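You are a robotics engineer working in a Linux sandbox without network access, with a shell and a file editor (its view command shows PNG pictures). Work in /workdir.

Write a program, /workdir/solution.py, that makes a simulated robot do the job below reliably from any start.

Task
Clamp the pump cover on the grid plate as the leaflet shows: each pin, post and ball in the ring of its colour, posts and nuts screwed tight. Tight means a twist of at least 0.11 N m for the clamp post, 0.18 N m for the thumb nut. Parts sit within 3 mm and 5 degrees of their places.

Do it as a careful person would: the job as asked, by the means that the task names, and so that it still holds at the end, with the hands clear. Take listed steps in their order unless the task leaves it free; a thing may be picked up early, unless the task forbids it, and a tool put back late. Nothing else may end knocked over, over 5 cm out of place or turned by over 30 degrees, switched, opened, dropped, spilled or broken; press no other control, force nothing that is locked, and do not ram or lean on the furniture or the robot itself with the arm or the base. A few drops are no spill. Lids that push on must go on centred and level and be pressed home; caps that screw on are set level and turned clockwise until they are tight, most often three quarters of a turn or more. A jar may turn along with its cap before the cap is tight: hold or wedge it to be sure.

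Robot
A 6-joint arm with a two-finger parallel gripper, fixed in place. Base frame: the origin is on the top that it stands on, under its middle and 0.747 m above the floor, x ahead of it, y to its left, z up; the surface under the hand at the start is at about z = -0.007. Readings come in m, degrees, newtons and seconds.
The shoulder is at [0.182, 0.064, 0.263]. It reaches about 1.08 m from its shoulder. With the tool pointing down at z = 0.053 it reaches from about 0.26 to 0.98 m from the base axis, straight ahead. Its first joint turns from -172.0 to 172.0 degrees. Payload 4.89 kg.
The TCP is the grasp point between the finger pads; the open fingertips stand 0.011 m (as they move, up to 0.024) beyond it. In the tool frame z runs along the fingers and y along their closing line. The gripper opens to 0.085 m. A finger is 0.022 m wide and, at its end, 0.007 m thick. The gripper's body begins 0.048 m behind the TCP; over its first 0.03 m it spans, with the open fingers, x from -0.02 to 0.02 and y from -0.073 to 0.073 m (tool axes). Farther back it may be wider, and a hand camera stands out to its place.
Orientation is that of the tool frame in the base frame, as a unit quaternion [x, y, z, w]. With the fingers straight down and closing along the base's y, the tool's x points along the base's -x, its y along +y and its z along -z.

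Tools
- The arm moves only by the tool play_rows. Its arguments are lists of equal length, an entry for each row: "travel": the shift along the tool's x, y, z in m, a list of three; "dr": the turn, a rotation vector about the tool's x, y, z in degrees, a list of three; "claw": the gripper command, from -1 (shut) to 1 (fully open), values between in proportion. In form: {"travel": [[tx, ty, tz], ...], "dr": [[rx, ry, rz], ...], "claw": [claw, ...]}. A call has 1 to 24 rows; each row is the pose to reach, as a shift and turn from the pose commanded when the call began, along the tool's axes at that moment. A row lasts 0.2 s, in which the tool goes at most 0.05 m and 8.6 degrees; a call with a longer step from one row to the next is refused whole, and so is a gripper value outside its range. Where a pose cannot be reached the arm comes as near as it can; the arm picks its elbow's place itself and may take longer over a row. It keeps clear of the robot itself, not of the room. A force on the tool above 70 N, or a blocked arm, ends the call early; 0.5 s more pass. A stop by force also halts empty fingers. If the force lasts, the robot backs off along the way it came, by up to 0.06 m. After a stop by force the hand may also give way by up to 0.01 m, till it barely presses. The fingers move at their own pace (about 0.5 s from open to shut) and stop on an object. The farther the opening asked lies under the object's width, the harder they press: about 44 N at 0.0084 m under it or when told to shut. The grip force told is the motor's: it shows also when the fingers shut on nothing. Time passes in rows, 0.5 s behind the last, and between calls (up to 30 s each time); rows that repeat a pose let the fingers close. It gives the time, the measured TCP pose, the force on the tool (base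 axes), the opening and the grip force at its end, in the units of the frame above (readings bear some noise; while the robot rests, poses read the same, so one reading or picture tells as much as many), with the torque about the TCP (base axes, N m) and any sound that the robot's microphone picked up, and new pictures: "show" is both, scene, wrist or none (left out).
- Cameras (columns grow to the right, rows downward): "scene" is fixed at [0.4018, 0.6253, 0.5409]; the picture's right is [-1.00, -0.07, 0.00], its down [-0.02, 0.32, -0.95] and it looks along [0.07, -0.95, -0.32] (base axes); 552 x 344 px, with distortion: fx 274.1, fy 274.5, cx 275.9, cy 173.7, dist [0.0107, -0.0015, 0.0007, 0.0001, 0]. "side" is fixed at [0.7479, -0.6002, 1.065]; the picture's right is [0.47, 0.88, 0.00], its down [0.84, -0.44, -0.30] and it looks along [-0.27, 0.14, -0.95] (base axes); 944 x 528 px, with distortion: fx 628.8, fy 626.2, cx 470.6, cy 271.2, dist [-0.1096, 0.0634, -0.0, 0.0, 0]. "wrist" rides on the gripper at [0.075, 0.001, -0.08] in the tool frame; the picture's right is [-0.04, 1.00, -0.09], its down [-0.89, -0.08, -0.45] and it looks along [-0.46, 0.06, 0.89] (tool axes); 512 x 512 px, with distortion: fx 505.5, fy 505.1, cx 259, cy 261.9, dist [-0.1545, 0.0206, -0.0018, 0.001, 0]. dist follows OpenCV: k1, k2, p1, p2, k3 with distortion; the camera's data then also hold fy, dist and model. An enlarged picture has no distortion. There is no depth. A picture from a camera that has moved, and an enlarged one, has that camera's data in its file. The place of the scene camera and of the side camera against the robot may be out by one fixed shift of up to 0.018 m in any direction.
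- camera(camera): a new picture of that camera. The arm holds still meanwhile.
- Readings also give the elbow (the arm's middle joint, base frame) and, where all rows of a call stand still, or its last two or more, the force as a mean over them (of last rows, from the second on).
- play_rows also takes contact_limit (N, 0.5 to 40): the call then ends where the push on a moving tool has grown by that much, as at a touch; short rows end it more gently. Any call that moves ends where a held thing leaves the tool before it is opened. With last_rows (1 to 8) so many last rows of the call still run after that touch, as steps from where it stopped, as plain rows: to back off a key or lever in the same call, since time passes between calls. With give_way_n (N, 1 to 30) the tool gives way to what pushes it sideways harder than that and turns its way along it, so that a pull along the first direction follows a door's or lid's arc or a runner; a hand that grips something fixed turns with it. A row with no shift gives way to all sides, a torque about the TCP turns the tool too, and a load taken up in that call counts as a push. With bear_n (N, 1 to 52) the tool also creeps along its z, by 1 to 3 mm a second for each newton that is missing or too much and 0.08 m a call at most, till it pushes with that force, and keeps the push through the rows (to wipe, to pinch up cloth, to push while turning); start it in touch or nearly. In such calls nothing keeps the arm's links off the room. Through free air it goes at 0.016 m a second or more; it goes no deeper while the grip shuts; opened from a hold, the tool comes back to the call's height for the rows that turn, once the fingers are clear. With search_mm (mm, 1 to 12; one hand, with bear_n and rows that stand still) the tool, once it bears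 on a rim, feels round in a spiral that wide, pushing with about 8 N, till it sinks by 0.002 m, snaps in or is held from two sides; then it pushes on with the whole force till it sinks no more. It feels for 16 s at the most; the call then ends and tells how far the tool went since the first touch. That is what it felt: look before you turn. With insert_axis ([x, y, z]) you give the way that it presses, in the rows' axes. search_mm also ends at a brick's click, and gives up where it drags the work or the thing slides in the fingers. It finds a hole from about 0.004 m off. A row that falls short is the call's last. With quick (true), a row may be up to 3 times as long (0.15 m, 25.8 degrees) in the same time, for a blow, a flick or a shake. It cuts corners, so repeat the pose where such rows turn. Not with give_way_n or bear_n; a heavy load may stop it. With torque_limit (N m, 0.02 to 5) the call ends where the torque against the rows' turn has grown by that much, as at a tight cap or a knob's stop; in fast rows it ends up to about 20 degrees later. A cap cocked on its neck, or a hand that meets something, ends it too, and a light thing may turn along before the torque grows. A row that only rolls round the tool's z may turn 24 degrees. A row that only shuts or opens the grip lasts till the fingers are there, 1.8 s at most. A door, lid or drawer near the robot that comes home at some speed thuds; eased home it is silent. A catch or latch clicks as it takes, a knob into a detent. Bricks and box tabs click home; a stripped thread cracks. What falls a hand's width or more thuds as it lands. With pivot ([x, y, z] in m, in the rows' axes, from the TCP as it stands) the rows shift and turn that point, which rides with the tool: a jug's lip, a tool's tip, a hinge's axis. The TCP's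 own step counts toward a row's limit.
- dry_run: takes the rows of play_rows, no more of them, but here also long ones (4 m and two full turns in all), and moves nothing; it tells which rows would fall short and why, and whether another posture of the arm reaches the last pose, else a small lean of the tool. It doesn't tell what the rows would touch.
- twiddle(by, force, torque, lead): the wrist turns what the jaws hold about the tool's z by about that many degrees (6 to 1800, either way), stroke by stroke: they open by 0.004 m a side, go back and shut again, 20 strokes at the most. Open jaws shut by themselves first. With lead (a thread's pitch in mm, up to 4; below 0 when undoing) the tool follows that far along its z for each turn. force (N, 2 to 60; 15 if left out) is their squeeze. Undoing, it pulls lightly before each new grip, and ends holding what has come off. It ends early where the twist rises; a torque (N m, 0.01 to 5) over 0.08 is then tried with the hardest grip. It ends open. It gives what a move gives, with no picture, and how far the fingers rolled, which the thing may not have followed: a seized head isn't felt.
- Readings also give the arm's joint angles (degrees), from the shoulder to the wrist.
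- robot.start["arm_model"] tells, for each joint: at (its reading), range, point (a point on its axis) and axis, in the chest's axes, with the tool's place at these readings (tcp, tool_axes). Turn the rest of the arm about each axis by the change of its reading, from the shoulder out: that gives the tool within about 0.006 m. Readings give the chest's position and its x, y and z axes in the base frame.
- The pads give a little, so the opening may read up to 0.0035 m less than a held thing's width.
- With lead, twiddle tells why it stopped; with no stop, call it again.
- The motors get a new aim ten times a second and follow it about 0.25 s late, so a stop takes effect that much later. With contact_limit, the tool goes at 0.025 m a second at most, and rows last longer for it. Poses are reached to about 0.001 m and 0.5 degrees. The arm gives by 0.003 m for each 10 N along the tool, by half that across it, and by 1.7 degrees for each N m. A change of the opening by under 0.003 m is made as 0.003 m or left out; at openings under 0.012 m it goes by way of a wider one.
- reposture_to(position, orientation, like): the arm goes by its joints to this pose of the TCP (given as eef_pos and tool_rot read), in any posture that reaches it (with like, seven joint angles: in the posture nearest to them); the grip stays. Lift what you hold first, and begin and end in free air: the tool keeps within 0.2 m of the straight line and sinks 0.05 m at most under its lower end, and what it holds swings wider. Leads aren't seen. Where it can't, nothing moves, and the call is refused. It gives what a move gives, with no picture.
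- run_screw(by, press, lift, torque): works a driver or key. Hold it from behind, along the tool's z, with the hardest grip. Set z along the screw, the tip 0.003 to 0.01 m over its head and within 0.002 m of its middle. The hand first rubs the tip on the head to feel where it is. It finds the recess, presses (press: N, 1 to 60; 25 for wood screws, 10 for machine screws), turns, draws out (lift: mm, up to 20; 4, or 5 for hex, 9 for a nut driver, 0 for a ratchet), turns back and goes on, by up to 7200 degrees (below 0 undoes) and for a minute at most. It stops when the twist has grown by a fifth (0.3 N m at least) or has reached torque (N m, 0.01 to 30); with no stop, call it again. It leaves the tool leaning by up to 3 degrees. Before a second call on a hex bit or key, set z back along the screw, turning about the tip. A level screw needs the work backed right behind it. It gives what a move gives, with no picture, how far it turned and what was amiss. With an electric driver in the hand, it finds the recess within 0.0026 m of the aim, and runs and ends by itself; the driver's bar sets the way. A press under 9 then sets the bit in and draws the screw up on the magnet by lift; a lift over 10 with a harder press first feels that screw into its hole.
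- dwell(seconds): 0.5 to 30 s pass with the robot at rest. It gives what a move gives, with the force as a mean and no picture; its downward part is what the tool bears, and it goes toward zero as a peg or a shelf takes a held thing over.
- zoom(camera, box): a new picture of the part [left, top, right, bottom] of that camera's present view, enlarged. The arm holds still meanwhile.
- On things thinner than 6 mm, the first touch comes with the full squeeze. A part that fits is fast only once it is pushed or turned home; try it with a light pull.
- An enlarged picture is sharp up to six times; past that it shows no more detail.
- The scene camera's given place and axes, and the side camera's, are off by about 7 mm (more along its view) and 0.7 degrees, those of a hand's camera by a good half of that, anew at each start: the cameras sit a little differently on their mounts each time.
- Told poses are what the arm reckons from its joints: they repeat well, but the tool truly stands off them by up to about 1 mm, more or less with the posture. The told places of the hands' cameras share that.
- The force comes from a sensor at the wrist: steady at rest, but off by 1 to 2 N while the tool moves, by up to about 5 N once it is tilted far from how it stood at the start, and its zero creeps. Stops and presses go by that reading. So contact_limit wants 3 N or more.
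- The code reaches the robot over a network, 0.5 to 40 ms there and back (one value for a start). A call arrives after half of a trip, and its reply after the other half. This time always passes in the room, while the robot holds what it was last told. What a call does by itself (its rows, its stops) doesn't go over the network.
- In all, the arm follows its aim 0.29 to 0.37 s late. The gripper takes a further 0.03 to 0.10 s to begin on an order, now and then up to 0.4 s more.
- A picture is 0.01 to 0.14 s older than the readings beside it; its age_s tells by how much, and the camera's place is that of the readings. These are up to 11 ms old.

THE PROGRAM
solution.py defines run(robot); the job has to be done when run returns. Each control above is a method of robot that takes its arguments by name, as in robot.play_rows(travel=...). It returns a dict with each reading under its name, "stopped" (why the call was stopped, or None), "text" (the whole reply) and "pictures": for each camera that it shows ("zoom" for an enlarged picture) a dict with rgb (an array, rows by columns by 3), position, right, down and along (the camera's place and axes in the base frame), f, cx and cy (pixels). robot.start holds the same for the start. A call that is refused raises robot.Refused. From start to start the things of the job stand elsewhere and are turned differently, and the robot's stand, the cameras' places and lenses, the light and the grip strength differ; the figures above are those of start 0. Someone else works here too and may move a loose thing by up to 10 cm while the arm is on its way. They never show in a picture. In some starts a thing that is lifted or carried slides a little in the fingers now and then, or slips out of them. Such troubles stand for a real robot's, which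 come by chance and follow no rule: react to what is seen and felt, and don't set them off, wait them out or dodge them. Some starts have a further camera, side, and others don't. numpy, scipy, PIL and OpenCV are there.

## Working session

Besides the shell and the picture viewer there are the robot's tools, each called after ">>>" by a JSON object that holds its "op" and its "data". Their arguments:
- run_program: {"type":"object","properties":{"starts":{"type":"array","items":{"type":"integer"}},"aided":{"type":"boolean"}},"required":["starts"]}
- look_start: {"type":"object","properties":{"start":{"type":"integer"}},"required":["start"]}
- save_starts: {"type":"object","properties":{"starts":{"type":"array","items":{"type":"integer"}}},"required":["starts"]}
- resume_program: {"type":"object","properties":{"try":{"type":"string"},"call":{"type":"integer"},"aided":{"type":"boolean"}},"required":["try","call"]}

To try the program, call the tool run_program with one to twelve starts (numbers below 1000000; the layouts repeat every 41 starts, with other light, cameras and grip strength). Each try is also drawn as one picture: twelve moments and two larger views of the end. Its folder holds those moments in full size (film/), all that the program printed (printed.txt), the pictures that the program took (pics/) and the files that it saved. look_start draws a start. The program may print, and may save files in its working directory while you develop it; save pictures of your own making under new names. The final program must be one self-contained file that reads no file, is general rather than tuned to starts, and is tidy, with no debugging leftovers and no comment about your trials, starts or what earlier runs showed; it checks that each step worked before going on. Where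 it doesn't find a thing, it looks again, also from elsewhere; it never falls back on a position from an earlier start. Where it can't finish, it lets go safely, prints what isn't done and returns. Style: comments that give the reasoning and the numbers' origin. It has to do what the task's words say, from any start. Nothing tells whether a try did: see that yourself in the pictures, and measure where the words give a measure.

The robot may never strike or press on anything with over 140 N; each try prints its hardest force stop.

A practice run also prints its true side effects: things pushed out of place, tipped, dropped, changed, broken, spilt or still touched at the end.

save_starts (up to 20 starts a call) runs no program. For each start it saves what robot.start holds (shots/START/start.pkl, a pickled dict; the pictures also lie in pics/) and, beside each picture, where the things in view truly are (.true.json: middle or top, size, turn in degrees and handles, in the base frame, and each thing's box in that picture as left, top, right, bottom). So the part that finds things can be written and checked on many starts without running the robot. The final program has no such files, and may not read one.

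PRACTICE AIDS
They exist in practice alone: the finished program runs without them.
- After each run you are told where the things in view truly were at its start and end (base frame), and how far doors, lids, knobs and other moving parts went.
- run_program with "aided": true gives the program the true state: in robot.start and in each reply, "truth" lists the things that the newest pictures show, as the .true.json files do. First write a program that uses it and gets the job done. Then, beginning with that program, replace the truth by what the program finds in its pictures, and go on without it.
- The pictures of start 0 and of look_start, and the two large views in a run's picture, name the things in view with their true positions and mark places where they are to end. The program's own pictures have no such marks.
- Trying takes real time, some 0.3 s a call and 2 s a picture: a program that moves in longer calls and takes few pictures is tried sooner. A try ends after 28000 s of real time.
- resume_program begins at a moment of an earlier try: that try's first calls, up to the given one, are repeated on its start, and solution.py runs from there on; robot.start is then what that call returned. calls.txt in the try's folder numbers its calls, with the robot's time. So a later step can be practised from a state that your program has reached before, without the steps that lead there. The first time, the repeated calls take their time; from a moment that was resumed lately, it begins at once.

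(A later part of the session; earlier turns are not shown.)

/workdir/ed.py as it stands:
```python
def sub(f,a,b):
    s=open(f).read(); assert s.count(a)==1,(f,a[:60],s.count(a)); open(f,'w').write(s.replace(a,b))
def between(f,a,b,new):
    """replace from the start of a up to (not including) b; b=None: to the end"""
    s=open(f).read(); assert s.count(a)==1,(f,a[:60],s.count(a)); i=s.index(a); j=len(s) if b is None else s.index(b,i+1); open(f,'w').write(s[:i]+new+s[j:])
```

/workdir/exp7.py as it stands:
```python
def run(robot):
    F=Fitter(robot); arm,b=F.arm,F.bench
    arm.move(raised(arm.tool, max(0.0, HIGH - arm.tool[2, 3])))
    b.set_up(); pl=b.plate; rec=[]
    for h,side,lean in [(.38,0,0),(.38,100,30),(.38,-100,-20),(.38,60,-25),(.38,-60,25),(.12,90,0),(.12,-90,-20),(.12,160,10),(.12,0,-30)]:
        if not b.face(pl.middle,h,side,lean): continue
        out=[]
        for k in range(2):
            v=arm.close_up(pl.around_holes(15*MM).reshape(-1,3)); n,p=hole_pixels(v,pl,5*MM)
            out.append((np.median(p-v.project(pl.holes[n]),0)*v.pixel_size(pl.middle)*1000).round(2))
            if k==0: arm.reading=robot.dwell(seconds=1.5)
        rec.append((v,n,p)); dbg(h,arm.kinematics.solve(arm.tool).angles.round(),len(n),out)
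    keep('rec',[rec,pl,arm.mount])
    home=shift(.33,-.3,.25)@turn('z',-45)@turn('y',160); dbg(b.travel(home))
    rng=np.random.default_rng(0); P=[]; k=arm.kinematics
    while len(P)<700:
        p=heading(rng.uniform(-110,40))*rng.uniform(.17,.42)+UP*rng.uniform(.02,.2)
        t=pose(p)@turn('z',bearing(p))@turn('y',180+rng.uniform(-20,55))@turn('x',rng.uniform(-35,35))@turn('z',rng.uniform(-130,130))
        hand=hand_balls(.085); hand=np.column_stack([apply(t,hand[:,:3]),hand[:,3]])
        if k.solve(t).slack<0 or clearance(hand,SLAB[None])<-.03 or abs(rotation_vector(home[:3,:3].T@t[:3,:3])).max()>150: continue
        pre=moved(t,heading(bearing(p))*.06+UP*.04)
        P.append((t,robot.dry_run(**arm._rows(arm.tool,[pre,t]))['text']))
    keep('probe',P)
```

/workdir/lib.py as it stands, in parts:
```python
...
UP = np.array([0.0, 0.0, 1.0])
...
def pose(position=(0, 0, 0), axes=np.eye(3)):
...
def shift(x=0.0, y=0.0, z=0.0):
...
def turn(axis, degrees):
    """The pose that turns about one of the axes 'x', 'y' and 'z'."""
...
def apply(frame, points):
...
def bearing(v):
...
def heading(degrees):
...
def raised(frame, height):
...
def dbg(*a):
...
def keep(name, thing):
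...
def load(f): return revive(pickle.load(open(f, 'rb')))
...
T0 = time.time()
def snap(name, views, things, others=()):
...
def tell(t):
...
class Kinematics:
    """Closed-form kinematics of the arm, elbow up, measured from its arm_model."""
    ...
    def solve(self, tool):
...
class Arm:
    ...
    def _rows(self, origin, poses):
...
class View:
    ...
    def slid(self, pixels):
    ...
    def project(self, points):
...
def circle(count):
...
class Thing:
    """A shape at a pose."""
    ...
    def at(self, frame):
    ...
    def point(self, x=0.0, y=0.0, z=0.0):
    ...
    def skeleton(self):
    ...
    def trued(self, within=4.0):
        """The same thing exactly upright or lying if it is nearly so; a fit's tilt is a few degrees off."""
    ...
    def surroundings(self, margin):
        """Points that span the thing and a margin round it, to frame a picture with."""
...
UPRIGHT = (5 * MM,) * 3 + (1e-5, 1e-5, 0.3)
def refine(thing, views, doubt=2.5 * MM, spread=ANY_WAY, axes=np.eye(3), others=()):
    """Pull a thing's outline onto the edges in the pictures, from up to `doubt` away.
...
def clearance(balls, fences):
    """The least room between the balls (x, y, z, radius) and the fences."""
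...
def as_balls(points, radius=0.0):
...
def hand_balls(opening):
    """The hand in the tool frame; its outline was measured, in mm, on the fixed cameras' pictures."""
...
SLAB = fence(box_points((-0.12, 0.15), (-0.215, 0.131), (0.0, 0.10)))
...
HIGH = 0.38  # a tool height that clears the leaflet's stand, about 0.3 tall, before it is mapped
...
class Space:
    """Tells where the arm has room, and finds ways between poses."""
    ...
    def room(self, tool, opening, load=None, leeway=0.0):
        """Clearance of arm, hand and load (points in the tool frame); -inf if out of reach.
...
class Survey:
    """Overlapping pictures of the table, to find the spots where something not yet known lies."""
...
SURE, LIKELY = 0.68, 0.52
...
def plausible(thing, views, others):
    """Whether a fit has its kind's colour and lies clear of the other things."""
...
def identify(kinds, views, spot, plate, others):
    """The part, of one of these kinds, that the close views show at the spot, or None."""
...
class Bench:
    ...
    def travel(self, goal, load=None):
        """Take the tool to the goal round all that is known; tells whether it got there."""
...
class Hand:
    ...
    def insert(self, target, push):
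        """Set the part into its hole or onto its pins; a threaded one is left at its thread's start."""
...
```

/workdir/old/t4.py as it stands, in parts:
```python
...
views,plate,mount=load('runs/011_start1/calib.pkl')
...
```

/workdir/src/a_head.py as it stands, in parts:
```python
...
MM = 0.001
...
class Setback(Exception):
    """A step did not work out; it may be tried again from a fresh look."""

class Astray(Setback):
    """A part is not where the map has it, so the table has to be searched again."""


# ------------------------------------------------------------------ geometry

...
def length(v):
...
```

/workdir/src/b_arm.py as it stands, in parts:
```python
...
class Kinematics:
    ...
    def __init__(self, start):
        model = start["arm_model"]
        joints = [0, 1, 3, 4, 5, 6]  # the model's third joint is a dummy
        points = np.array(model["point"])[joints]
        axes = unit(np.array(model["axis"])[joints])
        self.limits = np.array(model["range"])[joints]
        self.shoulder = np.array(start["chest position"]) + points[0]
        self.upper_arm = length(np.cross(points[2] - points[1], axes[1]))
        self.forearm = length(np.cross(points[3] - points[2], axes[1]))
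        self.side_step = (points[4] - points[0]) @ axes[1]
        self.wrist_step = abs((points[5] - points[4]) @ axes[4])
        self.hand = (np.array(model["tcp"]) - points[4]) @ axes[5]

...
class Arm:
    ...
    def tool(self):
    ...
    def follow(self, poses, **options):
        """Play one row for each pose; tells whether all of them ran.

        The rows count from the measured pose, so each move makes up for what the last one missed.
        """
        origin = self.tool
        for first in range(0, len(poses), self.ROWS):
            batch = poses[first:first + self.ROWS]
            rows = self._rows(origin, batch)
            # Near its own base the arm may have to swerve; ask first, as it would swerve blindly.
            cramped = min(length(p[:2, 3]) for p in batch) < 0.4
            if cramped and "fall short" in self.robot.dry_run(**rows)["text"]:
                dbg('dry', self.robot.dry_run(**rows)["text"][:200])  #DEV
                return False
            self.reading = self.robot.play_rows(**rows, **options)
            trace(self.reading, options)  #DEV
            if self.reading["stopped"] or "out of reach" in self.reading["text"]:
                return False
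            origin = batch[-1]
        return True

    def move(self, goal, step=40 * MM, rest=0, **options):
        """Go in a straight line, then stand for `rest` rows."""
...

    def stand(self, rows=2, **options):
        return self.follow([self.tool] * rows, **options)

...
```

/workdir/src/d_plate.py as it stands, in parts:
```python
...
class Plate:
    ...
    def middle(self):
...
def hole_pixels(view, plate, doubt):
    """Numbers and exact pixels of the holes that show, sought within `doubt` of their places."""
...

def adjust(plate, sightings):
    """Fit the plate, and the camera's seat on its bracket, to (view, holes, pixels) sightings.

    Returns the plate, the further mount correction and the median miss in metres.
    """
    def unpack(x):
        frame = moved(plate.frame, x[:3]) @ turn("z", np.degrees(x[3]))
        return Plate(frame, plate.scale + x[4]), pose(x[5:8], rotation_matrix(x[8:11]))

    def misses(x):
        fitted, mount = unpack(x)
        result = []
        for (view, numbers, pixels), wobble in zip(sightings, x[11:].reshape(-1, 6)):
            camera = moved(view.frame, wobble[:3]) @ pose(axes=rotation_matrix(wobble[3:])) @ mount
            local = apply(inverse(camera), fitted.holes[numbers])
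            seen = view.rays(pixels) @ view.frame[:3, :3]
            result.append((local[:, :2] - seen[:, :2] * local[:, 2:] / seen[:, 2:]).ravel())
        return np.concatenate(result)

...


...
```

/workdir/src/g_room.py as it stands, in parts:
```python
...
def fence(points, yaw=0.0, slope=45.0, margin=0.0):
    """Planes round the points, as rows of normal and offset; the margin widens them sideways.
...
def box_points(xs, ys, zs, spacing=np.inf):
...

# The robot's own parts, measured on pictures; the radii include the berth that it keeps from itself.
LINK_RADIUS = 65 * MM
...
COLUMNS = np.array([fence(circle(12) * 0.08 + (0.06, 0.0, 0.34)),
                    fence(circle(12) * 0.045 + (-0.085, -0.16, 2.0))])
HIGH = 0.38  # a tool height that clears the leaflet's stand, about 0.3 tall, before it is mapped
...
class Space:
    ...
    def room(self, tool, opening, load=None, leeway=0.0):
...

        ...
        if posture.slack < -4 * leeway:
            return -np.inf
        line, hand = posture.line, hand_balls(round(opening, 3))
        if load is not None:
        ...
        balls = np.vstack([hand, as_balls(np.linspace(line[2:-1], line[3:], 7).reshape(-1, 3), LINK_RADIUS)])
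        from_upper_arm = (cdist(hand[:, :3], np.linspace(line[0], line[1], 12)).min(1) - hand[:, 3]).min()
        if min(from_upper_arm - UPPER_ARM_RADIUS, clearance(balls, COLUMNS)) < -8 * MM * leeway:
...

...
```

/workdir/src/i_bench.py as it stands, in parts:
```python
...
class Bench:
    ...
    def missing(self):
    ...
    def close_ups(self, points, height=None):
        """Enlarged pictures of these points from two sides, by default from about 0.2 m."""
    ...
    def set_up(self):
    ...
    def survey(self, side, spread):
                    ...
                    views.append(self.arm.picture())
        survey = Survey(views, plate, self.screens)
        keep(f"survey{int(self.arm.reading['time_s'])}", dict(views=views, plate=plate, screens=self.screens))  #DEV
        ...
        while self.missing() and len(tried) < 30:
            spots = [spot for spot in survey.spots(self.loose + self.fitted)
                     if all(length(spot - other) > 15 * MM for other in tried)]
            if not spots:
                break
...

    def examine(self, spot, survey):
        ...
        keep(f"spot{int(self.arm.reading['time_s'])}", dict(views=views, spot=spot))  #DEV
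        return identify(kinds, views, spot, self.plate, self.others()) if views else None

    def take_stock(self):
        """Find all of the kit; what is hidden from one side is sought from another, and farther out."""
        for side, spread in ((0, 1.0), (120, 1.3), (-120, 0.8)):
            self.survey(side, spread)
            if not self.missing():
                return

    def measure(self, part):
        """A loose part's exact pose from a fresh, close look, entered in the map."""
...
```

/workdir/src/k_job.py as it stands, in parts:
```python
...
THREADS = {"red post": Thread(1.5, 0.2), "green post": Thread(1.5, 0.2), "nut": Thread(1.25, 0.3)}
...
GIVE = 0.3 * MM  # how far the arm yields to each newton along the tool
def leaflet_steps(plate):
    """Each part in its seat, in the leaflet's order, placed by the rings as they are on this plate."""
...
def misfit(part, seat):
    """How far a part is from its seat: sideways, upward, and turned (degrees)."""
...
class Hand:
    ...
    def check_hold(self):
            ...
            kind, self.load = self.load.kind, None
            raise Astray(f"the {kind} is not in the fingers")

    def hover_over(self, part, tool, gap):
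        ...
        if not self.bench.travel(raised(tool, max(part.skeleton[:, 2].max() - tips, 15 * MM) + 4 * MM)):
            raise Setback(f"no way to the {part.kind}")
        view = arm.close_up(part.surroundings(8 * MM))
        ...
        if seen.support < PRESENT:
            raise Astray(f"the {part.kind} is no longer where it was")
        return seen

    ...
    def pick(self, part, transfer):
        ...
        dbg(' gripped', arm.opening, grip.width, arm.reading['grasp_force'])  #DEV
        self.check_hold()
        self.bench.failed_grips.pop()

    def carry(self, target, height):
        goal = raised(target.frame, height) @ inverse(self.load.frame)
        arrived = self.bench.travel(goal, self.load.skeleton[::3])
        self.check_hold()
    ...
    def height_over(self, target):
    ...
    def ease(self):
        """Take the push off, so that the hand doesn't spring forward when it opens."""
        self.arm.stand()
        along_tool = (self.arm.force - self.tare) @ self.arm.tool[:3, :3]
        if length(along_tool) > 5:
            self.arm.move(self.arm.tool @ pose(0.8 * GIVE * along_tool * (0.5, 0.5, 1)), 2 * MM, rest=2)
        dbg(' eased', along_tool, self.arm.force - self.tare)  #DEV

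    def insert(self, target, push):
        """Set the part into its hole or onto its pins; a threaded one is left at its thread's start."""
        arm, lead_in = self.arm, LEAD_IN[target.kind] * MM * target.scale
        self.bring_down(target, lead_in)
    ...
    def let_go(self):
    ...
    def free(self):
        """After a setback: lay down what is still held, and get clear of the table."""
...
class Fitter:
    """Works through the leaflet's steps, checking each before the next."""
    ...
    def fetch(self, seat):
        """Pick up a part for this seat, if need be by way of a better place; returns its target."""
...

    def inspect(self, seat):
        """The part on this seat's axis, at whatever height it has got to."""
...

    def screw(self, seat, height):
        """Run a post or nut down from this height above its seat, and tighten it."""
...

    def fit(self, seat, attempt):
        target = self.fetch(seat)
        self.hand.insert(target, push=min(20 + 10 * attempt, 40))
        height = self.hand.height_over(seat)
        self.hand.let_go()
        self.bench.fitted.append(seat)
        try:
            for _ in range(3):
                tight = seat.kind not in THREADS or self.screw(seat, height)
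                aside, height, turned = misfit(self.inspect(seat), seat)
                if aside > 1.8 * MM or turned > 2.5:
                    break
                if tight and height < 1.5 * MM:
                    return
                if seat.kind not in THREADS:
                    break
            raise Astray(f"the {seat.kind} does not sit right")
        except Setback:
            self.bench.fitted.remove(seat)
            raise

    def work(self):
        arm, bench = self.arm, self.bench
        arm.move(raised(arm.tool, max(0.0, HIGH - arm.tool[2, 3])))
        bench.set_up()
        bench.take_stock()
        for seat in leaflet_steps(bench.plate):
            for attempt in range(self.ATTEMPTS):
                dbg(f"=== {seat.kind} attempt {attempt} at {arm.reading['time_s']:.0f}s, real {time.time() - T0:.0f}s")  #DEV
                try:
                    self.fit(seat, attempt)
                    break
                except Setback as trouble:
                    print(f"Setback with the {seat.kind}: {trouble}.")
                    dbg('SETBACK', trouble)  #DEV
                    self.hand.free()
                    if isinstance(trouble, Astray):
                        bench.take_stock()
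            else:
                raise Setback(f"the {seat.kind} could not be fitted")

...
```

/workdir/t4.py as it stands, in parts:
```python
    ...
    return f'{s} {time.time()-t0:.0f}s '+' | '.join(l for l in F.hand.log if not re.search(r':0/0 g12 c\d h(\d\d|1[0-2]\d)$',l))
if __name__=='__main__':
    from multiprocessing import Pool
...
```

```bash
cd /workdir && head -3 runs/018_start43/log.txt; ls shots; cat > /tmp/a.py <<'EOF'
import sys; sys.path.insert(0,'/workdir')
from ut import *
for f in sorted(glob.glob('shots/*/start.pkl'),key=lambda f:int(f.split('/')[1])):
    st=pickle.load(open(f,'rb')); k=Kinematics(st); t=pose(st['eef_pos'],Rotation.from_quat(st['tool_rot']).as_matrix())
    sp=Space(k,0,[SLAB]); u=raised(t,max(0,HIGH-t[2,3]))
    print(f.split('/')[1],t[:3,3].round(2),k.solve(t).angles.round(),round(k.solve(u).slack),round(sp.room(u,.085,None,1),3),{c:np.round(p['position'],2).tolist() for c,p in st['pictures'].items() if c!='wrist'})
EOF
python3 /tmp/a.py
```

```text
cannot face [ 0.5438 -0.2536  0.    ] 6
cannot face [ 0.3857 -0.4596  0.    ] 6
cannot face [0.6 0.  0. ] 6
0
1
10
11
12
13
14
15
16
17
18
19
2
3
4
41
42
43
44
45
46
47
48
5
50
51
53
55
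56
57
59
6
60
7
82
9
0 [ 0.42 -0.4   0.24] [-62.  11. 109. 120.  90. -62.] 46 0.369 {'scene': [0.4, 0.63, 0.54], 'side': [0.75, -0.6, 1.06]}
1 [ 0.43 -0.32  0.28] [-57.   3. 112. 115.  90. -57.] 44 0.369 {'scene': [0.4, -0.63, 0.53], 'side': [0.71, -0.33, 1.0]}
2 [ 0.37 -0.43  0.31] [-69.   5. 104. 109.  90. -69.] 45 0.369 {'scene': [0.06, -0.65, 0.68], 'side': [0.04, -0.67, 0.99]}
3 [ 0.48 -0.42  0.3 ] [-58.  15.  94. 109.  90. -58.] 47 0.369 {'scene': [0.07, -0.5, 0.53], 'side': [0.78, -0.19, 1.04]}
4 [ 0.51 -0.05  0.3 ] [-24.  -4. 117. 112.  90. -24.] 43 0.369 {'scene': [0.06, -0.48, 0.54], 'side': [0.71, -0.67, 1.33]}
5 [0.43 0.24 0.34] [ 15.  -8. 113. 105.  90.  15.] 42 0.369 {'scene': [0.42, -0.63, 0.54], 'side': [0.75, -0.2, 1.12]}
6 [ 0.55 -0.1   0.24] [-27.   6. 115. 121.  90. -27.] 44 0.369 {'scene': [0.07, -0.64, 0.53], 'side': [0.92, -0.51, 1.0]}
7 [ 0.4  -0.39  0.27] [-64.   7. 110. 117.  90. -64.] 45 0.369 {'scene': [0.07, -0.65, 0.54], 'side': [0.68, -0.48, 0.96]}
9 [0.47 0.25 0.25] [ 15.   3. 116. 120.  90.  15.] 44 0.369 {'scene': [0.05, -0.63, 0.54], 'side': [0.83, -0.26, 0.98]}
10 [0.75 0.01 0.16] [-11.  36.  87. 123.  90. -11.] 49 0.369 {'scene': [0.4, -0.48, 0.54], 'side': [0.78, -0.47, 1.36]}
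11 [ 0.34 -0.45  0.31] [-73.   5. 105. 110.  90. -73.] 45 0.364 {'scene': [0.41, -0.63, 0.53], 'side': [0.53, -0.72, 1.34]}
12 [ 0.01 -0.46  0.31] [-113.   -3.  114.  111.   90. -113.] 43 -inf {'scene': [0.4, -0.64, 0.69], 'side': [0.46, -0.67, 1.0]}
13 [ 0.55 -0.09  0.27] [-26.   4. 113. 117.  90. -26.] 44 0.369 {'scene': [0.07, -0.5, 0.54], 'side': [0.85, -0.51, 0.97]}
14 [ 0.28 -0.45  0.31] [-80.   2. 108. 110.  90. -80.] 45 0.347 {'scene': [0.39, -0.64, 0.69], 'side': [0.71, -0.6, 0.95]}
15 [ 0.33 -0.51  0.31] [-76.  11.  98. 109.  90. -76.] 46 0.369 {'scene': [0.4, -0.64, 0.53], 'side': [0.68, -0.65, 0.96]}
16 [ 0.48 -0.36  0.23] [-55.  14. 107. 121.  90. -55.] 46 0.369 {'scene': [0.06, -0.51, 0.52], 'side': [0.53, -0.37, 1.02]}
17 [ 0.2  -0.59  0.33] [-89.  15.  90. 105.  90. -89.] 47 0.369 {'scene': [0.4, -0.5, 0.69], 'side': [0.8, -0.71, 1.0]}
18 [ 0.5  -0.2   0.28] [-40.   2. 114. 115.  90. -40.] 44 0.369 {'scene': [0.05, -0.64, 0.69], 'side': [0.04, -0.69, 1.0]}
19 [ 0.31 -0.37  0.32] [-73.  -6. 115. 109.  90. -73.] 43 0.32 {'scene': [0.23, -0.63, 0.54], 'side': [0.64, -0.37, 1.06]}
41 [ 0.31 -0.47  0.28] [-76.   7. 106. 114.  90. -76.] 45 0.368 {'scene': [0.41, 0.48, 0.69], 'side': [0.77, -0.35, 1.06]}
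42 [0.46 0.27 0.27] [ 17.   2. 114. 116.  90.  17.] 44 0.369 {'scene': [0.07, -0.49, 0.69], 'side': [0.44, -0.34, 1.01]}
43 [-0.01 -0.48  0.29] [-115.    0.  113.  113.   90. -115.] 44 -inf {'scene': [0.05, -0.49, 0.68], 'side': [0.21, -0.81, 0.99]}
44 [0.46 0.05 0.26] [-13. -10. 127. 117.  90. -13.] 40 0.369 {'scene': [0.07, -0.65, 0.69], 'side': [0.68, -0.47, 1.0]}
45 [ 0.61 -0.16  0.3 ] [-30.  13.  98. 111.  90. -30.] 47 0.369 {'scene': [0.23, -0.64, 0.54], 'side': [0.42, -0.51, 1.02]}
46 [ 0.57 -0.21  0.28] [-37.  10. 104. 114.  90. -37.] 46 0.369 {'scene': [0.41, 0.48, 0.54], 'side': [0.96, -0.25, 1.06]}
47 [ 0.2  -0.42  0.32] [-89.  -7. 115. 108.  90. -89.] 42 0.3 {'scene': [0.41, -0.64, 0.69], 'side': [0.7, -0.49, 1.04]}
48 [0.45 0.04 0.3 ] [-15. -14. 124. 109.  90. -15.] 40 0.369 {'scene': [0.23, -0.48, 0.54], 'side': [0.58, -0.76, 1.27]}
50 [0.44 0.4  0.3 ] [ 33.  10. 100. 110.  90.  33.] 46 0.369 {'scene': [0.07, -0.64, 0.54], 'side': [0.97, -0.31, 1.35]}
51 [0.75 0.01 0.16] [-11.  36.  87. 123.  90. -11.] 49 0.369 {'scene': [0.22, -0.63, 0.53], 'side': [0.37, -0.37, 0.99]}
53 [-0.15 -0.76  0.32] [-115.   42.   50.   93.   90. -115.] 26 -inf {'scene': [0.39, -0.66, 0.69], 'side': [0.29, -0.49, 1.03]}
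55 [ 0.32 -0.48  0.26] [-76.  11. 106. 117.  90. -76.] 46 0.369 {'scene': [0.4, -0.64, 0.53], 'side': [0.56, -0.57, 0.97]}
56 [ 0.29 -0.49  0.3 ] [-79.   8. 103. 112.  90. -79.] 46 0.369 {'scene': [0.4, -0.64, 0.53], 'side': [0.65, -0.62, 0.97]}
57 [0.49 0.06 0.26] [-10.  -4. 122. 117.  90. -10.] 42 0.369 {'scene': [0.07, -0.64, 0.53], 'side': [0.45, -0.61, 1.04]}
59 [ 0.37 -0.36  0.32] [-66.  -3. 112. 109.  90. -66.] 43 0.349 {'scene': [0.05, -0.64, 0.69], 'side': [0.45, -0.73, 1.05]}
60 [ 0.43 -0.44  0.31] [-64.  12.  97. 109.  90. -64.] 46 0.369 {'scene': [0.07, -0.5, 0.53], 'side': [0.76, -0.3, 1.06]}
82 [ 0.6  -0.13  0.25] [-27.  13. 106. 119.  90. -27.] 46 0.369 {'scene': [0.4, 0.48, 0.69], 'side': [0.72, -0.38, 1.08]}
```

```bash
cd /workdir && python3 - <<'EOF'
from ed import *
sub('src/g_room.py','circle(12) * 0.045 + (-0.085','circle(12) * 0.001 + (-0.1')
sub('exp7.py',"    keep('probe',P)","""    b.travel(shift(.15,-.5,.38)@turn('z',-80)@turn('y',180))
    while len(P)<900:
        p=heading(rng.uniform(-135,-85))*rng.uniform(.3,.8)+UP*rng.uniform(.02,.4)
        t=pose(p)@turn('z',bearing(p))@turn('y',180+rng.uniform(-20,40))
        if k.solve(t).slack<0: continue
        P.append((t,robot.dry_run(**arm._rows(arm.tool,[turn('z',15)@t,t]))['text']))
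    keep('probe',P)""")
EOF
python3 build.py exp7.py
```

```text
(no output)
```

>>> {"op": "run_program", "data": {"starts": [43], "aided": true}}

```text
start 43: the program ran to its end; ended at 175 s after 974 calls; force stops 0; side effects: none; picture: runs/019_start43/film.png
truly, at the start (base frame, m): locating pin middle [0.23, -0.46, 0.012], turned 104.0 degrees; locating pin middle [0.263, -0.591, 0.0], turned -58.0 degrees; rest pin middle [0.469, -0.342, 0.007], turned -103.0 degrees; tooling ball middle [0.428, -0.314, 0.021], turned -42.0 degrees; pump cover middle [0.484, -0.523, 0.005], turned 92.0 degrees; clamp arm middle [0.544, -0.723, -0.004], turned -19.0 degrees; clamp arm middle [0.412, -0.82, -0.004], turned 3.0 degrees; clamp post middle [0.121, -0.237, 0.002], turned -109.0 degrees; thumb nut middle [0.465, -0.704, 0.0], turned 88.0 degrees; clamp post middle [0.292, -0.113, 0.002], turned -172.0 degrees; thumb nut middle [0.389, -0.596, 0.0], turned 17.0 degrees
truly, at the end (base frame, m): locating pin middle [0.23, -0.46, 0.012], turned 104.0 degrees; locating pin middle [0.263, -0.591, 0.0], turned -58.0 degrees; rest pin middle [0.469, -0.342, 0.007], turned -103.0 degrees; tooling ball middle [0.428, -0.314, 0.021], turned -42.0 degrees; pump cover middle [0.484, -0.523, 0.005], turned 92.0 degrees; clamp arm middle [0.544, -0.723, -0.004], turned -19.0 degrees; clamp arm middle [0.412, -0.82, -0.004], turned 3.0 degrees; clamp post middle [0.121, -0.237, 0.002], turned -109.0 degrees; thumb nut middle [0.465, -0.704, 0.0], turned 88.0 degrees; clamp post middle [0.292, -0.113, 0.002], turned -172.0 degrees; thumb nut middle [0.389, -0.596, 0.0], turned 17.0 degrees
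```

```bash
cd /workdir && cut -c1-200 runs/019_start43/log.txt; cat > /tmp/p.py <<'EOF'
import sys; sys.path.insert(0,'/workdir')
from ut import *
P=load('runs/019_start43/probe.pkl'); k=Kinematics(pickle.load(open('shots/43/start.pkl','rb')))
if __name__=='__main__':
    c=collections.Counter(re.sub(r'[0-9]+\.[0-9]+','#',t)[:230] for _,t in P)
    for t,n in c.most_common(12): print(n,t)
EOF
python3 /tmp/p.py
```

```text
calib [34, 35, 35, 31, 33, 30] [ 0.3299 -0.4452  0.0049] 120.16229869354451 0.9742232637098817 1.5742589725668376e-05
0.38 [-75.  -9. 108.  99.  90. -22.] 31 [array([ 0.29, -0.59]), array([ 0.25, -0.57])]
0.38 [-46.   0. 105. 107.  60. -94.] 35 [array([0.36, 0.6 ]), array([0.35, 0.58])]
0.38 [-41.  20.  76.  88.  72. 114.] 35 [array([-0.7, -0. ]), array([-0.69,  0.04])]
0.38 [-114.   11.   86.   79.  108. -138.] 35 [array([0.06, 0.26]), array([0.04, 0.26])]
0.38 [-83.  22.  70.  71. 102.  27.] 34 [array([-0.75, -0.18]), array([-0.72, -0.16])]
0.12 [ -72.   20.  121.  140.   90. -109.] 35 [array([-0.11,  0.1 ]), array([-0.12,  0.1 ])]
0.12 [-62.  24. 118. 145.  70.  81.] 35 [array([-0.04, -0.36]), array([-0.02, -0.34])]
0.12 [ -72.   16.  131.  157.   87. -164.] 29 [array([-0.33,  0.01]), array([-0.4 ,  0.01])]
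0.12 [-83.  19. 147. 193. 104. -26.] 35 [array([-0.08, -0.31]), array([-0.08, -0.35])]
True
538 every row is in reach
96 would fall short: row 1, 2 (row 1: the arm would meet the robot's body; short by # m and # degrees; no clear posture reaches the last pose from here)
43 would fall short: row 1, 2 (row 1: the arm would meet the robot's body; short by # m and # degrees; no clear posture reaches the last pose from here; it does with the tool turned by [#, #, #] degrees about the base axes)
35 would fall short: row 2 (row 2: the arm would meet the robot's body; short by # m and # degrees; no clear posture reaches the last pose from here; it does with the tool turned by [#, #, #] degrees about the base axes)
29 would fall short: row 1, 2 (row 1: the arm would meet the robot's body; short by # m and # degrees; no clear posture reaches the last pose from here; it does with the tool turned by [-#, #, #] degrees about the base axes)
24 would fall short: row 1, 2 (row 1: the arm would meet the robot's body; short by # m and # degrees; another posture of the arm reaches the last pose)
21 would fall short: row 2 (row 2: the arm would meet the robot's body; short by # m and # degrees; no clear posture reaches the last pose from here; it does with the tool turned by [-#, #, #] degrees about the base axes)
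20 would fall short: row 1, 2 (row 1: the arm would meet the robot's body; short by # m and # degrees; no clear posture reaches the last pose from here; it does with the tool turned by [-#, -#, -#] degrees about the base axes)
18 would fall short: row 1, 2 (row 1: the arm would meet the robot's body; short by # m and # degrees; no clear posture reaches the last pose from here; it does with the tool turned by [#, -#, #] degrees about the base axes)
15 would fall short: row 2 (row 2: the arm would meet the robot's body; short by # m and # degrees; no clear posture reaches the last pose from here; it does with the tool turned by [#, #, -#] degrees about the base axes)
12 would fall short: row 1, 2 (row 1: the arm would meet the robot's body; short by # m and # degrees; no clear posture reaches the last pose from here; it does with the tool turned by [#, #, -#] degrees about the base axes)
10 would fall short: row 2 (row 2: the arm would meet the robot's body; short by # m and # degrees; no clear posture reaches the last pose from here)
```

```bash
cd /workdir && cat > /tmp/q.py <<'EOF'
import sys; sys.path.insert(0,'/tmp')
from p import *
def seg(a,b,n=25): return np.linspace(a,b,n)
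def feats(t):
    L=k.solve(t).line; h=hand_balls(.085); h=np.column_stack([apply(t,h[:,:3]),h[:,3]])
    fore=seg(L[2],L[3]); wr=np.vstack([seg(L[3],L[4]),seg(L[4],L[5])]); ua=seg(L[0],L[1])
    pole=lambda p: np.hypot(p[:,0]+.085,p[:,1]+.16)
    col=seg((.06,0,0),(.06,0,.263))
    return dict(fing_slab=clearance(h[:-12],SLAB[None]),body_slab=clearance(h[-12:],SLAB[None]),wr_slab=clearance(as_balls(wr),SLAB[None]),fore_pole=pole(fore).min(),elb_pole=pole(fore[:1]).min(),wr_pole=pole(wr).min(),hand_pole=(pole(h)-h[:,3]).min(),
      hand_ua=(cdist(h[:,:3],ua).min(1)-h[:,3]).min(),wr_ua=cdist(wr,ua).min(),hand_col=(cdist(h[:,:3],col).min(1)-h[:,3]).min(),wr_col=cdist(wr,col).min(),fore_col=cdist(fore,col).min(),hand_fore=(cdist(h[:,:3],fore).min(1)-h[:,3]).min())
F=[feats(t) for t,_ in P]; ok=np.array(['every' in x or x.startswith('would fall short: row 1 (') for _,x in P])
names=list(F[0]); X=np.array([[f[n] for n in names] for f in F])*1000
lo=np.sort(X[ok],0)[:3]
for i,n in enumerate(names): print(n,lo[:,i].round(),(X[~ok,i]<lo[0,i]).sum(),((X[~ok]<lo[0]).sum(1)==1)[X[~ok,i]<lo[0,i]].sum())
un=~ok&~(X<lo[0]+3).any(1); print((~ok).sum(),un.sum())
for i in np.flatnonzero(un)[:22]: print(i,P[i][0][:3,3].round(2),k.solve(P[i][0]).angles.round().astype(int),X[i].round().astype(int),re.findall(r'short: (row [0-9, ]+).*short by ([0-9.]+)',P[i][1]))
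EOF
python3 /tmp/q.py
```

```text
fing_slab [-11. -10.  -9.] 20 8
body_slab [ 8. 10. 18.] 9 1
wr_slab [113. 123. 129.] 0 0
fore_pole [64. 73. 73.] 217 61
elb_pole [75. 76. 84.] 100 9
wr_pole [91. 94. 97.] 107 18
hand_pole [33. 55. 78.] 24 1
hand_ua [74. 78. 78.] 20 10
wr_ua [141. 142. 143.] 0 0
hand_col [86. 91. 93.] 12 3
wr_col [153. 154. 154.] 0 0
fore_col [153. 154. 154.] 0 0
hand_fore [59. 60. 65.] 0 0
360 58
5 [-0.05 -0.38  0.16] [-111    5  141  154   65 -130] [116 165 264  79 183  97 147 306 249 316 277 270 110] [('row 2 ', '0.042')]
42 [ 0.09 -0.35  0.14] [-112   19  118   93   96  -68] [110 153 310  75 101 214 179 283 345 314 419 374 126] [('row 2 ', '0.047')]
52 [0.23 0.14 0.05] [  32   26  137  116   63 -116] [ 57  81 232 397 397 514 392 260 269 179 303 292 108] [('row 1, 2 ', '0.409')]
76 [ 0.15 -0.38  0.02] [-110   24  143  160  108   18] [105  70 166  83  86 102 227 269 234 300 258 253 132] [('row 2 ', '0.006')]
85 [0.29 0.19 0.18] [ 32  16 117  83  68 -99] [160 205 389 332 332 617 475 274 350 260 430 380 112] [('row 1, 2 ', '0.42')]
99 [0.24 0.12 0.17] [  -2    4  133   87   88 -140] [100 159 355 239 239 470 384 167 289 173 330 313 122] [('row 1, 2 ', '0.132')]
113 [ 0.02 -0.24  0.14] [-108    0  140  114   66   49] [ 47  92 263  88 213 104  84 198 252 203 281 273 111] [('row 2 ', '0.02')]
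136 [ 0.03 -0.29  0.08] [-110   21  127  108   75   -5] [ 56  99 248  81  95 179 130 259 313 270 365 339 116] [('row 2 ', '0.012')]
204 [ 0.18 -0.08  0.07] [-62   8 153 124  74  82] [ -7  42 213 203 204 235 252 154 180  98 196 196 115] [('row 2 ', '0.008')]
278 [ 0.19 -0.    0.18] [-38 -16 145  87  76 -32] [ 64 126 321 215 239 294 275  84 222 112 245 241 112] [('row 2 ', '0.003')]
298 [ 0.14 -0.2   0.07] [-85  22 135 107  72  62] [ -5  11 203 159 159 230 184 230 278 172 316 302 114] [('row 2 ', '0.011')]
299 [ 0.01 -0.29  0.1 ] [-109    9  139  127   69  -49] [ 30  86 245  85 159 112 105 261 256 245 286 277  92] [('row 2 ', '0.009')]
315 [ 0.2  -0.16  0.05] [ -74   24  137  112   80 -154] [ -6  30 179 193 193 263 231 241 270 175 304 292 118] [('row 2 ', '0.008')]
353 [0.33 0.23 0.08] [ 22  14 154 182  85 -29] [160  94 191 314 314 393 446 232 174 231 189 189 121] [('row 1, 2 ', '0.335')]
365 [-0.02 -0.2   0.16] [-118  -19  156  131   62  -56] [ 35  93 271  95 352  95  38 166 162 147 176 176  77] [('row 1, 2 ', '0.033')]
382 [ 0.15 -0.15  0.11] [ -84   13  139   98   76 -104] [ -3  21 205 160 168 211 184 164 260 133 291 282 116] [('row 2 ', '0.005')]
396 [-0.06 -0.27  0.12] [-114   18  128  105   57   67] [ 48  99 248  68 100 162  74 280 310 254 361 336 103] [('row 1, 2 ', '0.012')]
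412 [0.35 0.13 0.06] [ 25  38 156 210  54 134] [106  99 118 374 469 374 443 194 158 232 165 165  93] [('row 1, 2 ', '0.33')]
414 [0.31 0.2  0.1 ] [  15   23  120   97   89 -127] [131 184 361 367 367 594 491 288 339 277 408 367 123] [('row 1, 2 ', '0.186')]
458 [ 0.09 -0.35  0.16] [-114   15  119   92   99  -49] [130 169 316  67 116 200 173 289 344 312 418 373 128] [('row 2 ', '0.066')]
472 [0.24 0.08 0.18] [-30 -21 146  91  98  51] [ 93 153 327 211 238 300 345  82 220 140 242 239 127] [('row 2 ', '0.006')]
490 [-0.02 -0.32  0.11] [-111   21  121  103   68   92] [ 66 128 282  78  91 206 136 305 335 283 401 363 112] [('row 2 ', '0.069')]
```

```bash
cd /workdir && cat >> /tmp/q.py <<'EOF'
print('-----')
A=np.array([k.solve(t).angles for t,_ in P]); N={n:X[:,i] for i,n in enumerate(names)}
far=(N['fing_slab']>5)&(N['body_slab']>15)&(N['hand_ua']>90)&(N['hand_col']>100)&(A[:,0]<-60)
for p in range(-122,-94,2):
    m=far&(A[:,0]>=p)&(A[:,0]<p+2); print(p,ok[m].sum(),(~ok[m]).sum(),end=' | ')
print()
rest=(A[:,0]>-104)&(A[:,0]<-10)
for n,edges in (('fing_slab',range(-12,14,3)),('body_slab',range(0,30,5)),('hand_ua',range(70,110,5)),('hand_col',range(80,120,5))):
    oth=rest.copy()
    for o,v in (('fing_slab',2),('body_slab',10),('hand_ua',88),('hand_col',92)):
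        if o!=n: oth&=N[o]>v
    print(n,[(e,int(ok[m].sum()),int((~ok[m]).sum())) for e in edges for m in [oth&(N[n]>=e)&(N[n]<e+edges.step)]])
m=rest&(N['fing_slab']>2)&(N['body_slab']>10)&(N['hand_ua']>88)&(N['hand_col']>92); print(m.sum(),(~ok[m]).sum())
for i in np.flatnonzero(m&~ok): print(i,P[i][0][:3,3].round(2),A[i].round().astype(int),X[i].round().astype(int),re.findall(r'short: (row [0-9, ]+).*short by ([0-9.]+)',P[i][1]))
EOF
python3 /tmp/q.py | sed -n '/-----/,$p'
```

```text
-----
-122 3 11 | -120 1 15 | -118 2 19 | -116 4 7 | -114 4 5 | -112 5 10 | -110 14 4 | -108 20 2 | -106 17 0 | -104 12 0 | -102 10 0 | -100 7 0 | -98 2 0 | -96 10 0 | 
fing_slab [(-12, 2, 0), (-9, 1, 4), (-6, 0, 3), (-3, 1, 1), (0, 0, 0), (3, 2, 0), (6, 2, 0), (9, 2, 0), (12, 2, 0)]
body_slab [(0, 0, 0), (5, 1, 0), (10, 0, 0), (15, 0, 0), (20, 2, 0), (25, 0, 0)]
hand_ua [(70, 1, 1), (75, 3, 0), (80, 0, 2), (85, 1, 0), (90, 4, 0), (95, 2, 0), (100, 2, 0), (105, 2, 0)]
hand_col [(80, 0, 0), (85, 0, 1), (90, 0, 0), (95, 2, 0), (100, 1, 0), (105, 2, 0), (110, 6, 0), (115, 7, 0)]
358 1
567 [ 0.31 -0.03  0.1 ] [ -11   22  128   99   63 -132] [128 182 335 328 328 501 380 278 308 223 358 334 108] [('row 1, 2 ', '0.084')]
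```

```bash
cd /workdir
cat > /tmp/e.py <<'EOF'
import sys; sys.path.insert(0,'/workdir')
from ed import *
between('src/a_head.py','class Astray','# ------------------------------------------------------------------ geometry','')
f='src/b_arm.py'
sub(f,'''        self.shoulder = ''','''        self.limits[0] = (-111, 111)  # farther round, the forearm meets the pole on the robot's slab
        self.shoulder = ''')
sub(f,'''            # Near its own base the arm may have to swerve; ask first, as it would swerve blindly.
            cramped = min(length(p[:2, 3]) for p in batch) < 0.4
''','''            # Near its own body the arm may have to swerve; ask first, as it would swerve blindly.
            cramped = any(length(p[:2, 3]) < 0.4 or self.kinematics.solve(p).slack < 3 for p in batch)
''')
sub(f,'''    def stand(self''','''    def rise(self, height):
        """Go straight up, then swing forward if the arm stands too far round to start a route from."""
        self.move(raised(self.tool, max(0.0, height - self.tool[2, 3])))
        axis, pan = self.kinematics.shoulder, self.kinematics.solve(self.tool).angles[0]
        swing = np.clip(pan, -100, 100) - pan
        self.follow([pose(axis) @ turn("z", by) @ pose(-axis) @ self.tool
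                     for by in np.linspace(0, swing, 1 + int(np.ceil(abs(swing) / 2)))[1:]])

    def stand(self''')
f='src/g_room.py'
between(f,"# The robot's own parts",'HIGH =','''# The robot's own parts, measured on pictures, and the berth that its hand keeps from the
# centre lines of its column and upper arm, as dry_run tells it.
LINK_RADIUS = 60 * MM
SLAB = fence(box_points((-0.12, 0.152), (-0.217, 0.133), (0.0, 0.102)))
OWN_BERTH = 96 * MM
''')
between(f,'        from_upper_arm =','            return -np.inf\n        return clearance','''        own = np.linspace([self.kinematics.shoulder * (1, 1, 0), line[0]], [self.kinematics.shoulder, line[1]], 12)
        if (cdist(hand[:, :3], own.reshape(-1, 3)).min(1) - hand[:, 3]).min() < OWN_BERTH - 8 * MM * leeway:
''')
sub('src/d_plate.py','def adjust(','''def anchored(view, plate):
    """The view, slid so that the plate's holes in it lie where they should."""
    holes, pixels = hole_pixels(view, plate, 2.5 * MM)
    return view.slid(np.median(pixels - view.project(plate.holes[holes]), axis=0)) if len(holes) else view


def adjust(''')
f='src/i_bench.py'
sub(f,'''        survey = Survey(views''','''        if len(views) < 3:
            return
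        survey = Survey(views''')
between(f,'            spots = [spot for spot in survey.spots','            if not spots','''            # The survey cannot see what has fallen onto the fitted parts, so look there early on.
            spots = list(survey.spots(self.loose + self.fitted))
            spots[6:6] = [np.append(thing.middle[:2], plate.middle[2]) for thing in self.fitted]
            spots = [spot for spot in spots if all(length(spot - other) > 15 * MM for other in tried)]
''')
between(f,'        return identify(kinds, views, spot','    def take_stock','''        return self.seek(kinds, views, spot, self.others()) if views else None

    def seek(self, kinds, views, spot, others):
        """A part of these kinds at the spot: on the table or the plate, or else on what is fitted there."""
        level = self.plate.middle[2]
        tops = [thing.skeleton[:, 2].max() for thing in self.fitted
                if thing in others and length((thing.middle - spot)[:2]) < 0.06]
        levels = np.arange(level, max(tops, default=level) + 5 * MM, 20 * MM)
        found = (identify(kinds, views, np.append(spot[:2], z), self.plate, others) for z in levels)
        return next(filter(None, found), None)

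''')
sub(f,'''            self.survey(side, spread)
            if not self.missing():
                return
''','''            if set(self.missing()) - {"holder"}:
                self.survey(side, spread)
''')
between(f,'    def measure(',None,'''    def lose(self, part):
        self.loose = [thing for thing in self.loose if thing is not part]
        raise Setback(f"the {part.kind} is no longer where it was")

    def measure(self, part):
        """A loose part's exact pose from a fresh, close look, entered in the map."""
        views, others = self.close_ups(part.surroundings(12 * MM)), self.others(part)
        fit = refine(part, views, 3 * MM, others=others)
        if fit.support < SURE or not plausible(fit, views, others):
            fit = self.seek([part.kind], views, part.middle, others)
        snap('measure', views, [fit] if fit else [])  #DEV
        if fit is None:
            self.lose(part)
        dbg('measured', tell(fit), (fit.middle - part.middle) * 1000)  #DEV
        self.loose[self.loose.index(part)] = part = fit.trued()
        return part

    def inspect(self, seat):
        """The part on this seat, at whatever height it has got to, measured against the holes round it."""
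        views = [anchored(view, self.plate) for view in self.close_ups(seat.surroundings(28 * MM))]
        others = self.others(seat)
        part = max((refine(seat.at(raised(seat.frame, height * MM)), views, spread=UPRIGHT, others=others)
                    for height in (0, 4, 8)), key=lambda fit: fit.support)
        if part.support < SURE:
            askew = self.seek([seat.kind], views, seat.middle, others)
            if askew and askew.support > part.support + 0.1:
                part = askew
        snap('seat', views, [part], others); dbg('inspect', tell(part), (part.point() - seat.point()) * 1000, misfit(part, seat)[2])  #DEV
        if part.support < LIKELY:
            raise Setback(f"the {seat.kind} is not on its seat")
        return part
''')
f='src/k_job.py'
s=open(f).read().replace('raise Astray(f"the {part.kind} is no longer where it was")','self.bench.lose(part)').replace('raise Astray','raise Setback'); open(f,'w').write(s)
sub(f,'''        self.check_hold()
        self.bench.failed_grips.pop()
''','''        self.check_hold()
        if not arm.move(raised(arm.tool, 10 * MM), 3 * MM, contact_limit=20):
            self.load = None
            raise Setback(f"the {part.kind} did not come up at a light pull")
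        self.bench.failed_grips.pop()
''')
between(f,'        self.arm.stand()\n        along_tool','    def insert','''        self.arm.stand()
        for _ in range(3):
            push = (self.arm.force - self.tare) @ self.arm.tool[:3, :3]
            dbg(' push', push)  #DEV
            if length(push) < 5:
                break
            self.arm.move(self.arm.tool @ pose(GIVE * push * (0.5, 0.5, 0.9)), 2 * MM, rest=2)

''')
between(f,'    def inspect(','    def screw(','')
between(f,'    def fit(',None,'''    def fit(self, seat, attempt):
        bench, hand = self.bench, self.hand
        hand.insert(self.fetch(seat), push=min(20 + 5 * attempt, 40))
        height = hand.height_over(seat)
        hand.let_go()
        bench.fitted.append(seat)
        for _ in range(3):
            tight = seat.kind not in THREADS or self.screw(seat, height)
            part = bench.inspect(seat)
            aside, height, turned = misfit(part, seat)
            centred = aside < 2 * MM and turned < 3
            if centred and tight and height < 1.5 * MM:
                return
            if not centred or seat.kind not in THREADS:
                break
        bench.loose.append(part)
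        raise Setback(f"the {seat.kind} does not sit right")

    def work(self):
        arm, bench = self.arm, self.bench
        arm.rise(HIGH)
        bench.set_up()
        for seat in leaflet_steps(bench.plate):
            for attempt in range(self.ATTEMPTS):
                bench.take_stock()
                dbg(f"=== {seat.kind} attempt {attempt} at {arm.reading['time_s']:.0f}s, real {time.time() - T0:.0f}s")  #DEV
                try:
                    self.fit(seat, attempt)
                    break
                except Setback as trouble:
                    print(f"Setback: {trouble}.")
                    dbg('SETBACK', trouble)  #DEV
                    bench.fitted = [thing for thing in bench.fitted if thing is not seat]
                    self.hand.free()
            else:
                raise Setback(f"the {seat.kind} could not be fitted")
        for seat in bench.fitted:
            if seat.kind in ("ball", "cover", "clamp arm"):
                bench.inspect(seat)


def run(robot):
    fitter = Fitter(robot)
    try:
        fitter.work()
        print("The cover is clamped.")
    except Setback as trouble:
        print(f"Not finished: {trouble}.")
    fitter.arm.rise(HIGH)
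''')
EOF
python3 /tmp/e.py && python3 build.py && export OMP_NUM_THREADS=1 OPENBLAS_NUM_THREADS=1 && time python3 t4.py 41 43 13 53 2>&1 | grep -v '^fetch\|^aside'
cat > /tmp/a.py <<'EOF'
import sys; sys.path.insert(0,'/workdir')
from ut import *
for r in ('017_start60','017_start44'):
  S=load(sorted(glob.glob(f'runs/{r}/survey*.pkl'))[0]); pl=S['plate']; seats=leaflet_steps(pl)
  for f in sorted(glob.glob(f'runs/{r}/o*_seat.jpg')):
    vs,T,O=load(f[:-9]+'.pkl'); t=Thing(*T[0]); O=[Thing(*o) for o in O]; seat=min([s for s in seats if s.kind==t.kind],key=lambda s:length(s.point()-t.point()))
    va=[anchored(v,pl) for v in vs]
    fs=[refine(seat.at(raised(seat.frame,h*MM)),va,spread=UPRIGHT,others=O) for h in (0,4,8)]; p=max(fs,key=lambda f:f.support)
    print(t.kind,[len(hole_pixels(v,pl,2.5*MM)[0]) for v in vs],[round(f.support,2) for f in fs],((p.point()-seat.point())*1000).round(1),round(misfit(p,seat)[2],1))
EOF
python3 /tmp/a.py
```

```text
41 10s PARK | green:30/60 g12 c17 h64 | red p:30/60 g12 c39 h65 | locat:15/15 g12 c4 h80 | locat:15/15 g12 c4 h95
43 14s green:15/15 g12 c4 h50 | PARK | green:45/45 g12 c39 h67 | FAIL the red post cannot be gripped where it lies | locat:45/45 g12 c44 h65
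13 11s green:31/30 g12 c182 h56 | PARK | green:30/60 g12 c17 h69 | red p:45/45 g12 c39 h72
53 16s green:2/15 g12 c1 h65 | PARK | green:45/45 g12 c39 h75 | red p:30/60 g12 c17 h80 | clamp:30/30 g8 c59 h110
green post [1, 2] [0.83, 0.83, 0.7] [-0.1  0.1  0. ] 0.0
red post [1, 5] [0.77, 0.78, 0.69] [-0.2 -0.   0.2] 0.0
ball [0, 0] [0.81, 0.82, 0.83] [0.4 0.  0.9] 0.0
rest pin [1, 1] [0.96, 0.96, 0.96] [0.2 0.1 0.2] 0.0
locating pin [0, 1] [0.94, 0.94, 0.56] [-0.1 -0.   0.2] 0.0
locating pin [0, 0] [0.97, 0.97, 0.97] [-0.2  0.2  0.6] 0.0
cover [11, 11] [0.92, 0.92, 0.92] [ 0.3  0.5 -0.5] 0.3
clamp arm [6, 6] [0.86, 0.88, 0.89] [ 0.6 -0.4  1.4] 0.2
clamp arm [6, 4] [0.96, 0.95, 0.96] [0.3 0.4 0.6] 0.3
nut [0, 0] [0.93, 0.93, 0.93] [0.2 0.4 0.5] 0.0
nut [0, 0] [0.85, 0.85, 0.46] [-0.1  0.   1.2] 0.0
green post [0, 0] [0.81, 0.81, 0.8] [ 0.2  0.1 -0.1] 0.0
red post [1, 3] [0.82, 0.81, 0.65] [ 0.1 -0.  -0.1] 0.0
ball [1, 6] [0.88, 0.88, 0.63] [ 0.2 -0.2  0.2] 0.0
rest pin [0, 0] [0.96, 0.96, 0.67] [ 0.4  0.6 -0.5] 0.0
locating pin [0, 3] [0.94, 0.94, 0.6] [-0.   0.  -0.1] 0.0
locating pin [0, 1] [0.82, 0.61, 0.6] [ 2.7 -1.8 -6.3] 0.0
cover [8, 6] [0.9, 0.9, 0.25] [-0.2  0.3 -0.3] 0.3
clamp arm [4, 5] [0.79, 0.79, 0.75] [0.5 0.5 0.2] 0.0
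clamp arm [3, 6] [0.72, 0.73, 0.74] [-0.3 -0.8  0.7] 0.3
real	0m31.634s
user	0m53.085s
sys	0m0.348s
```

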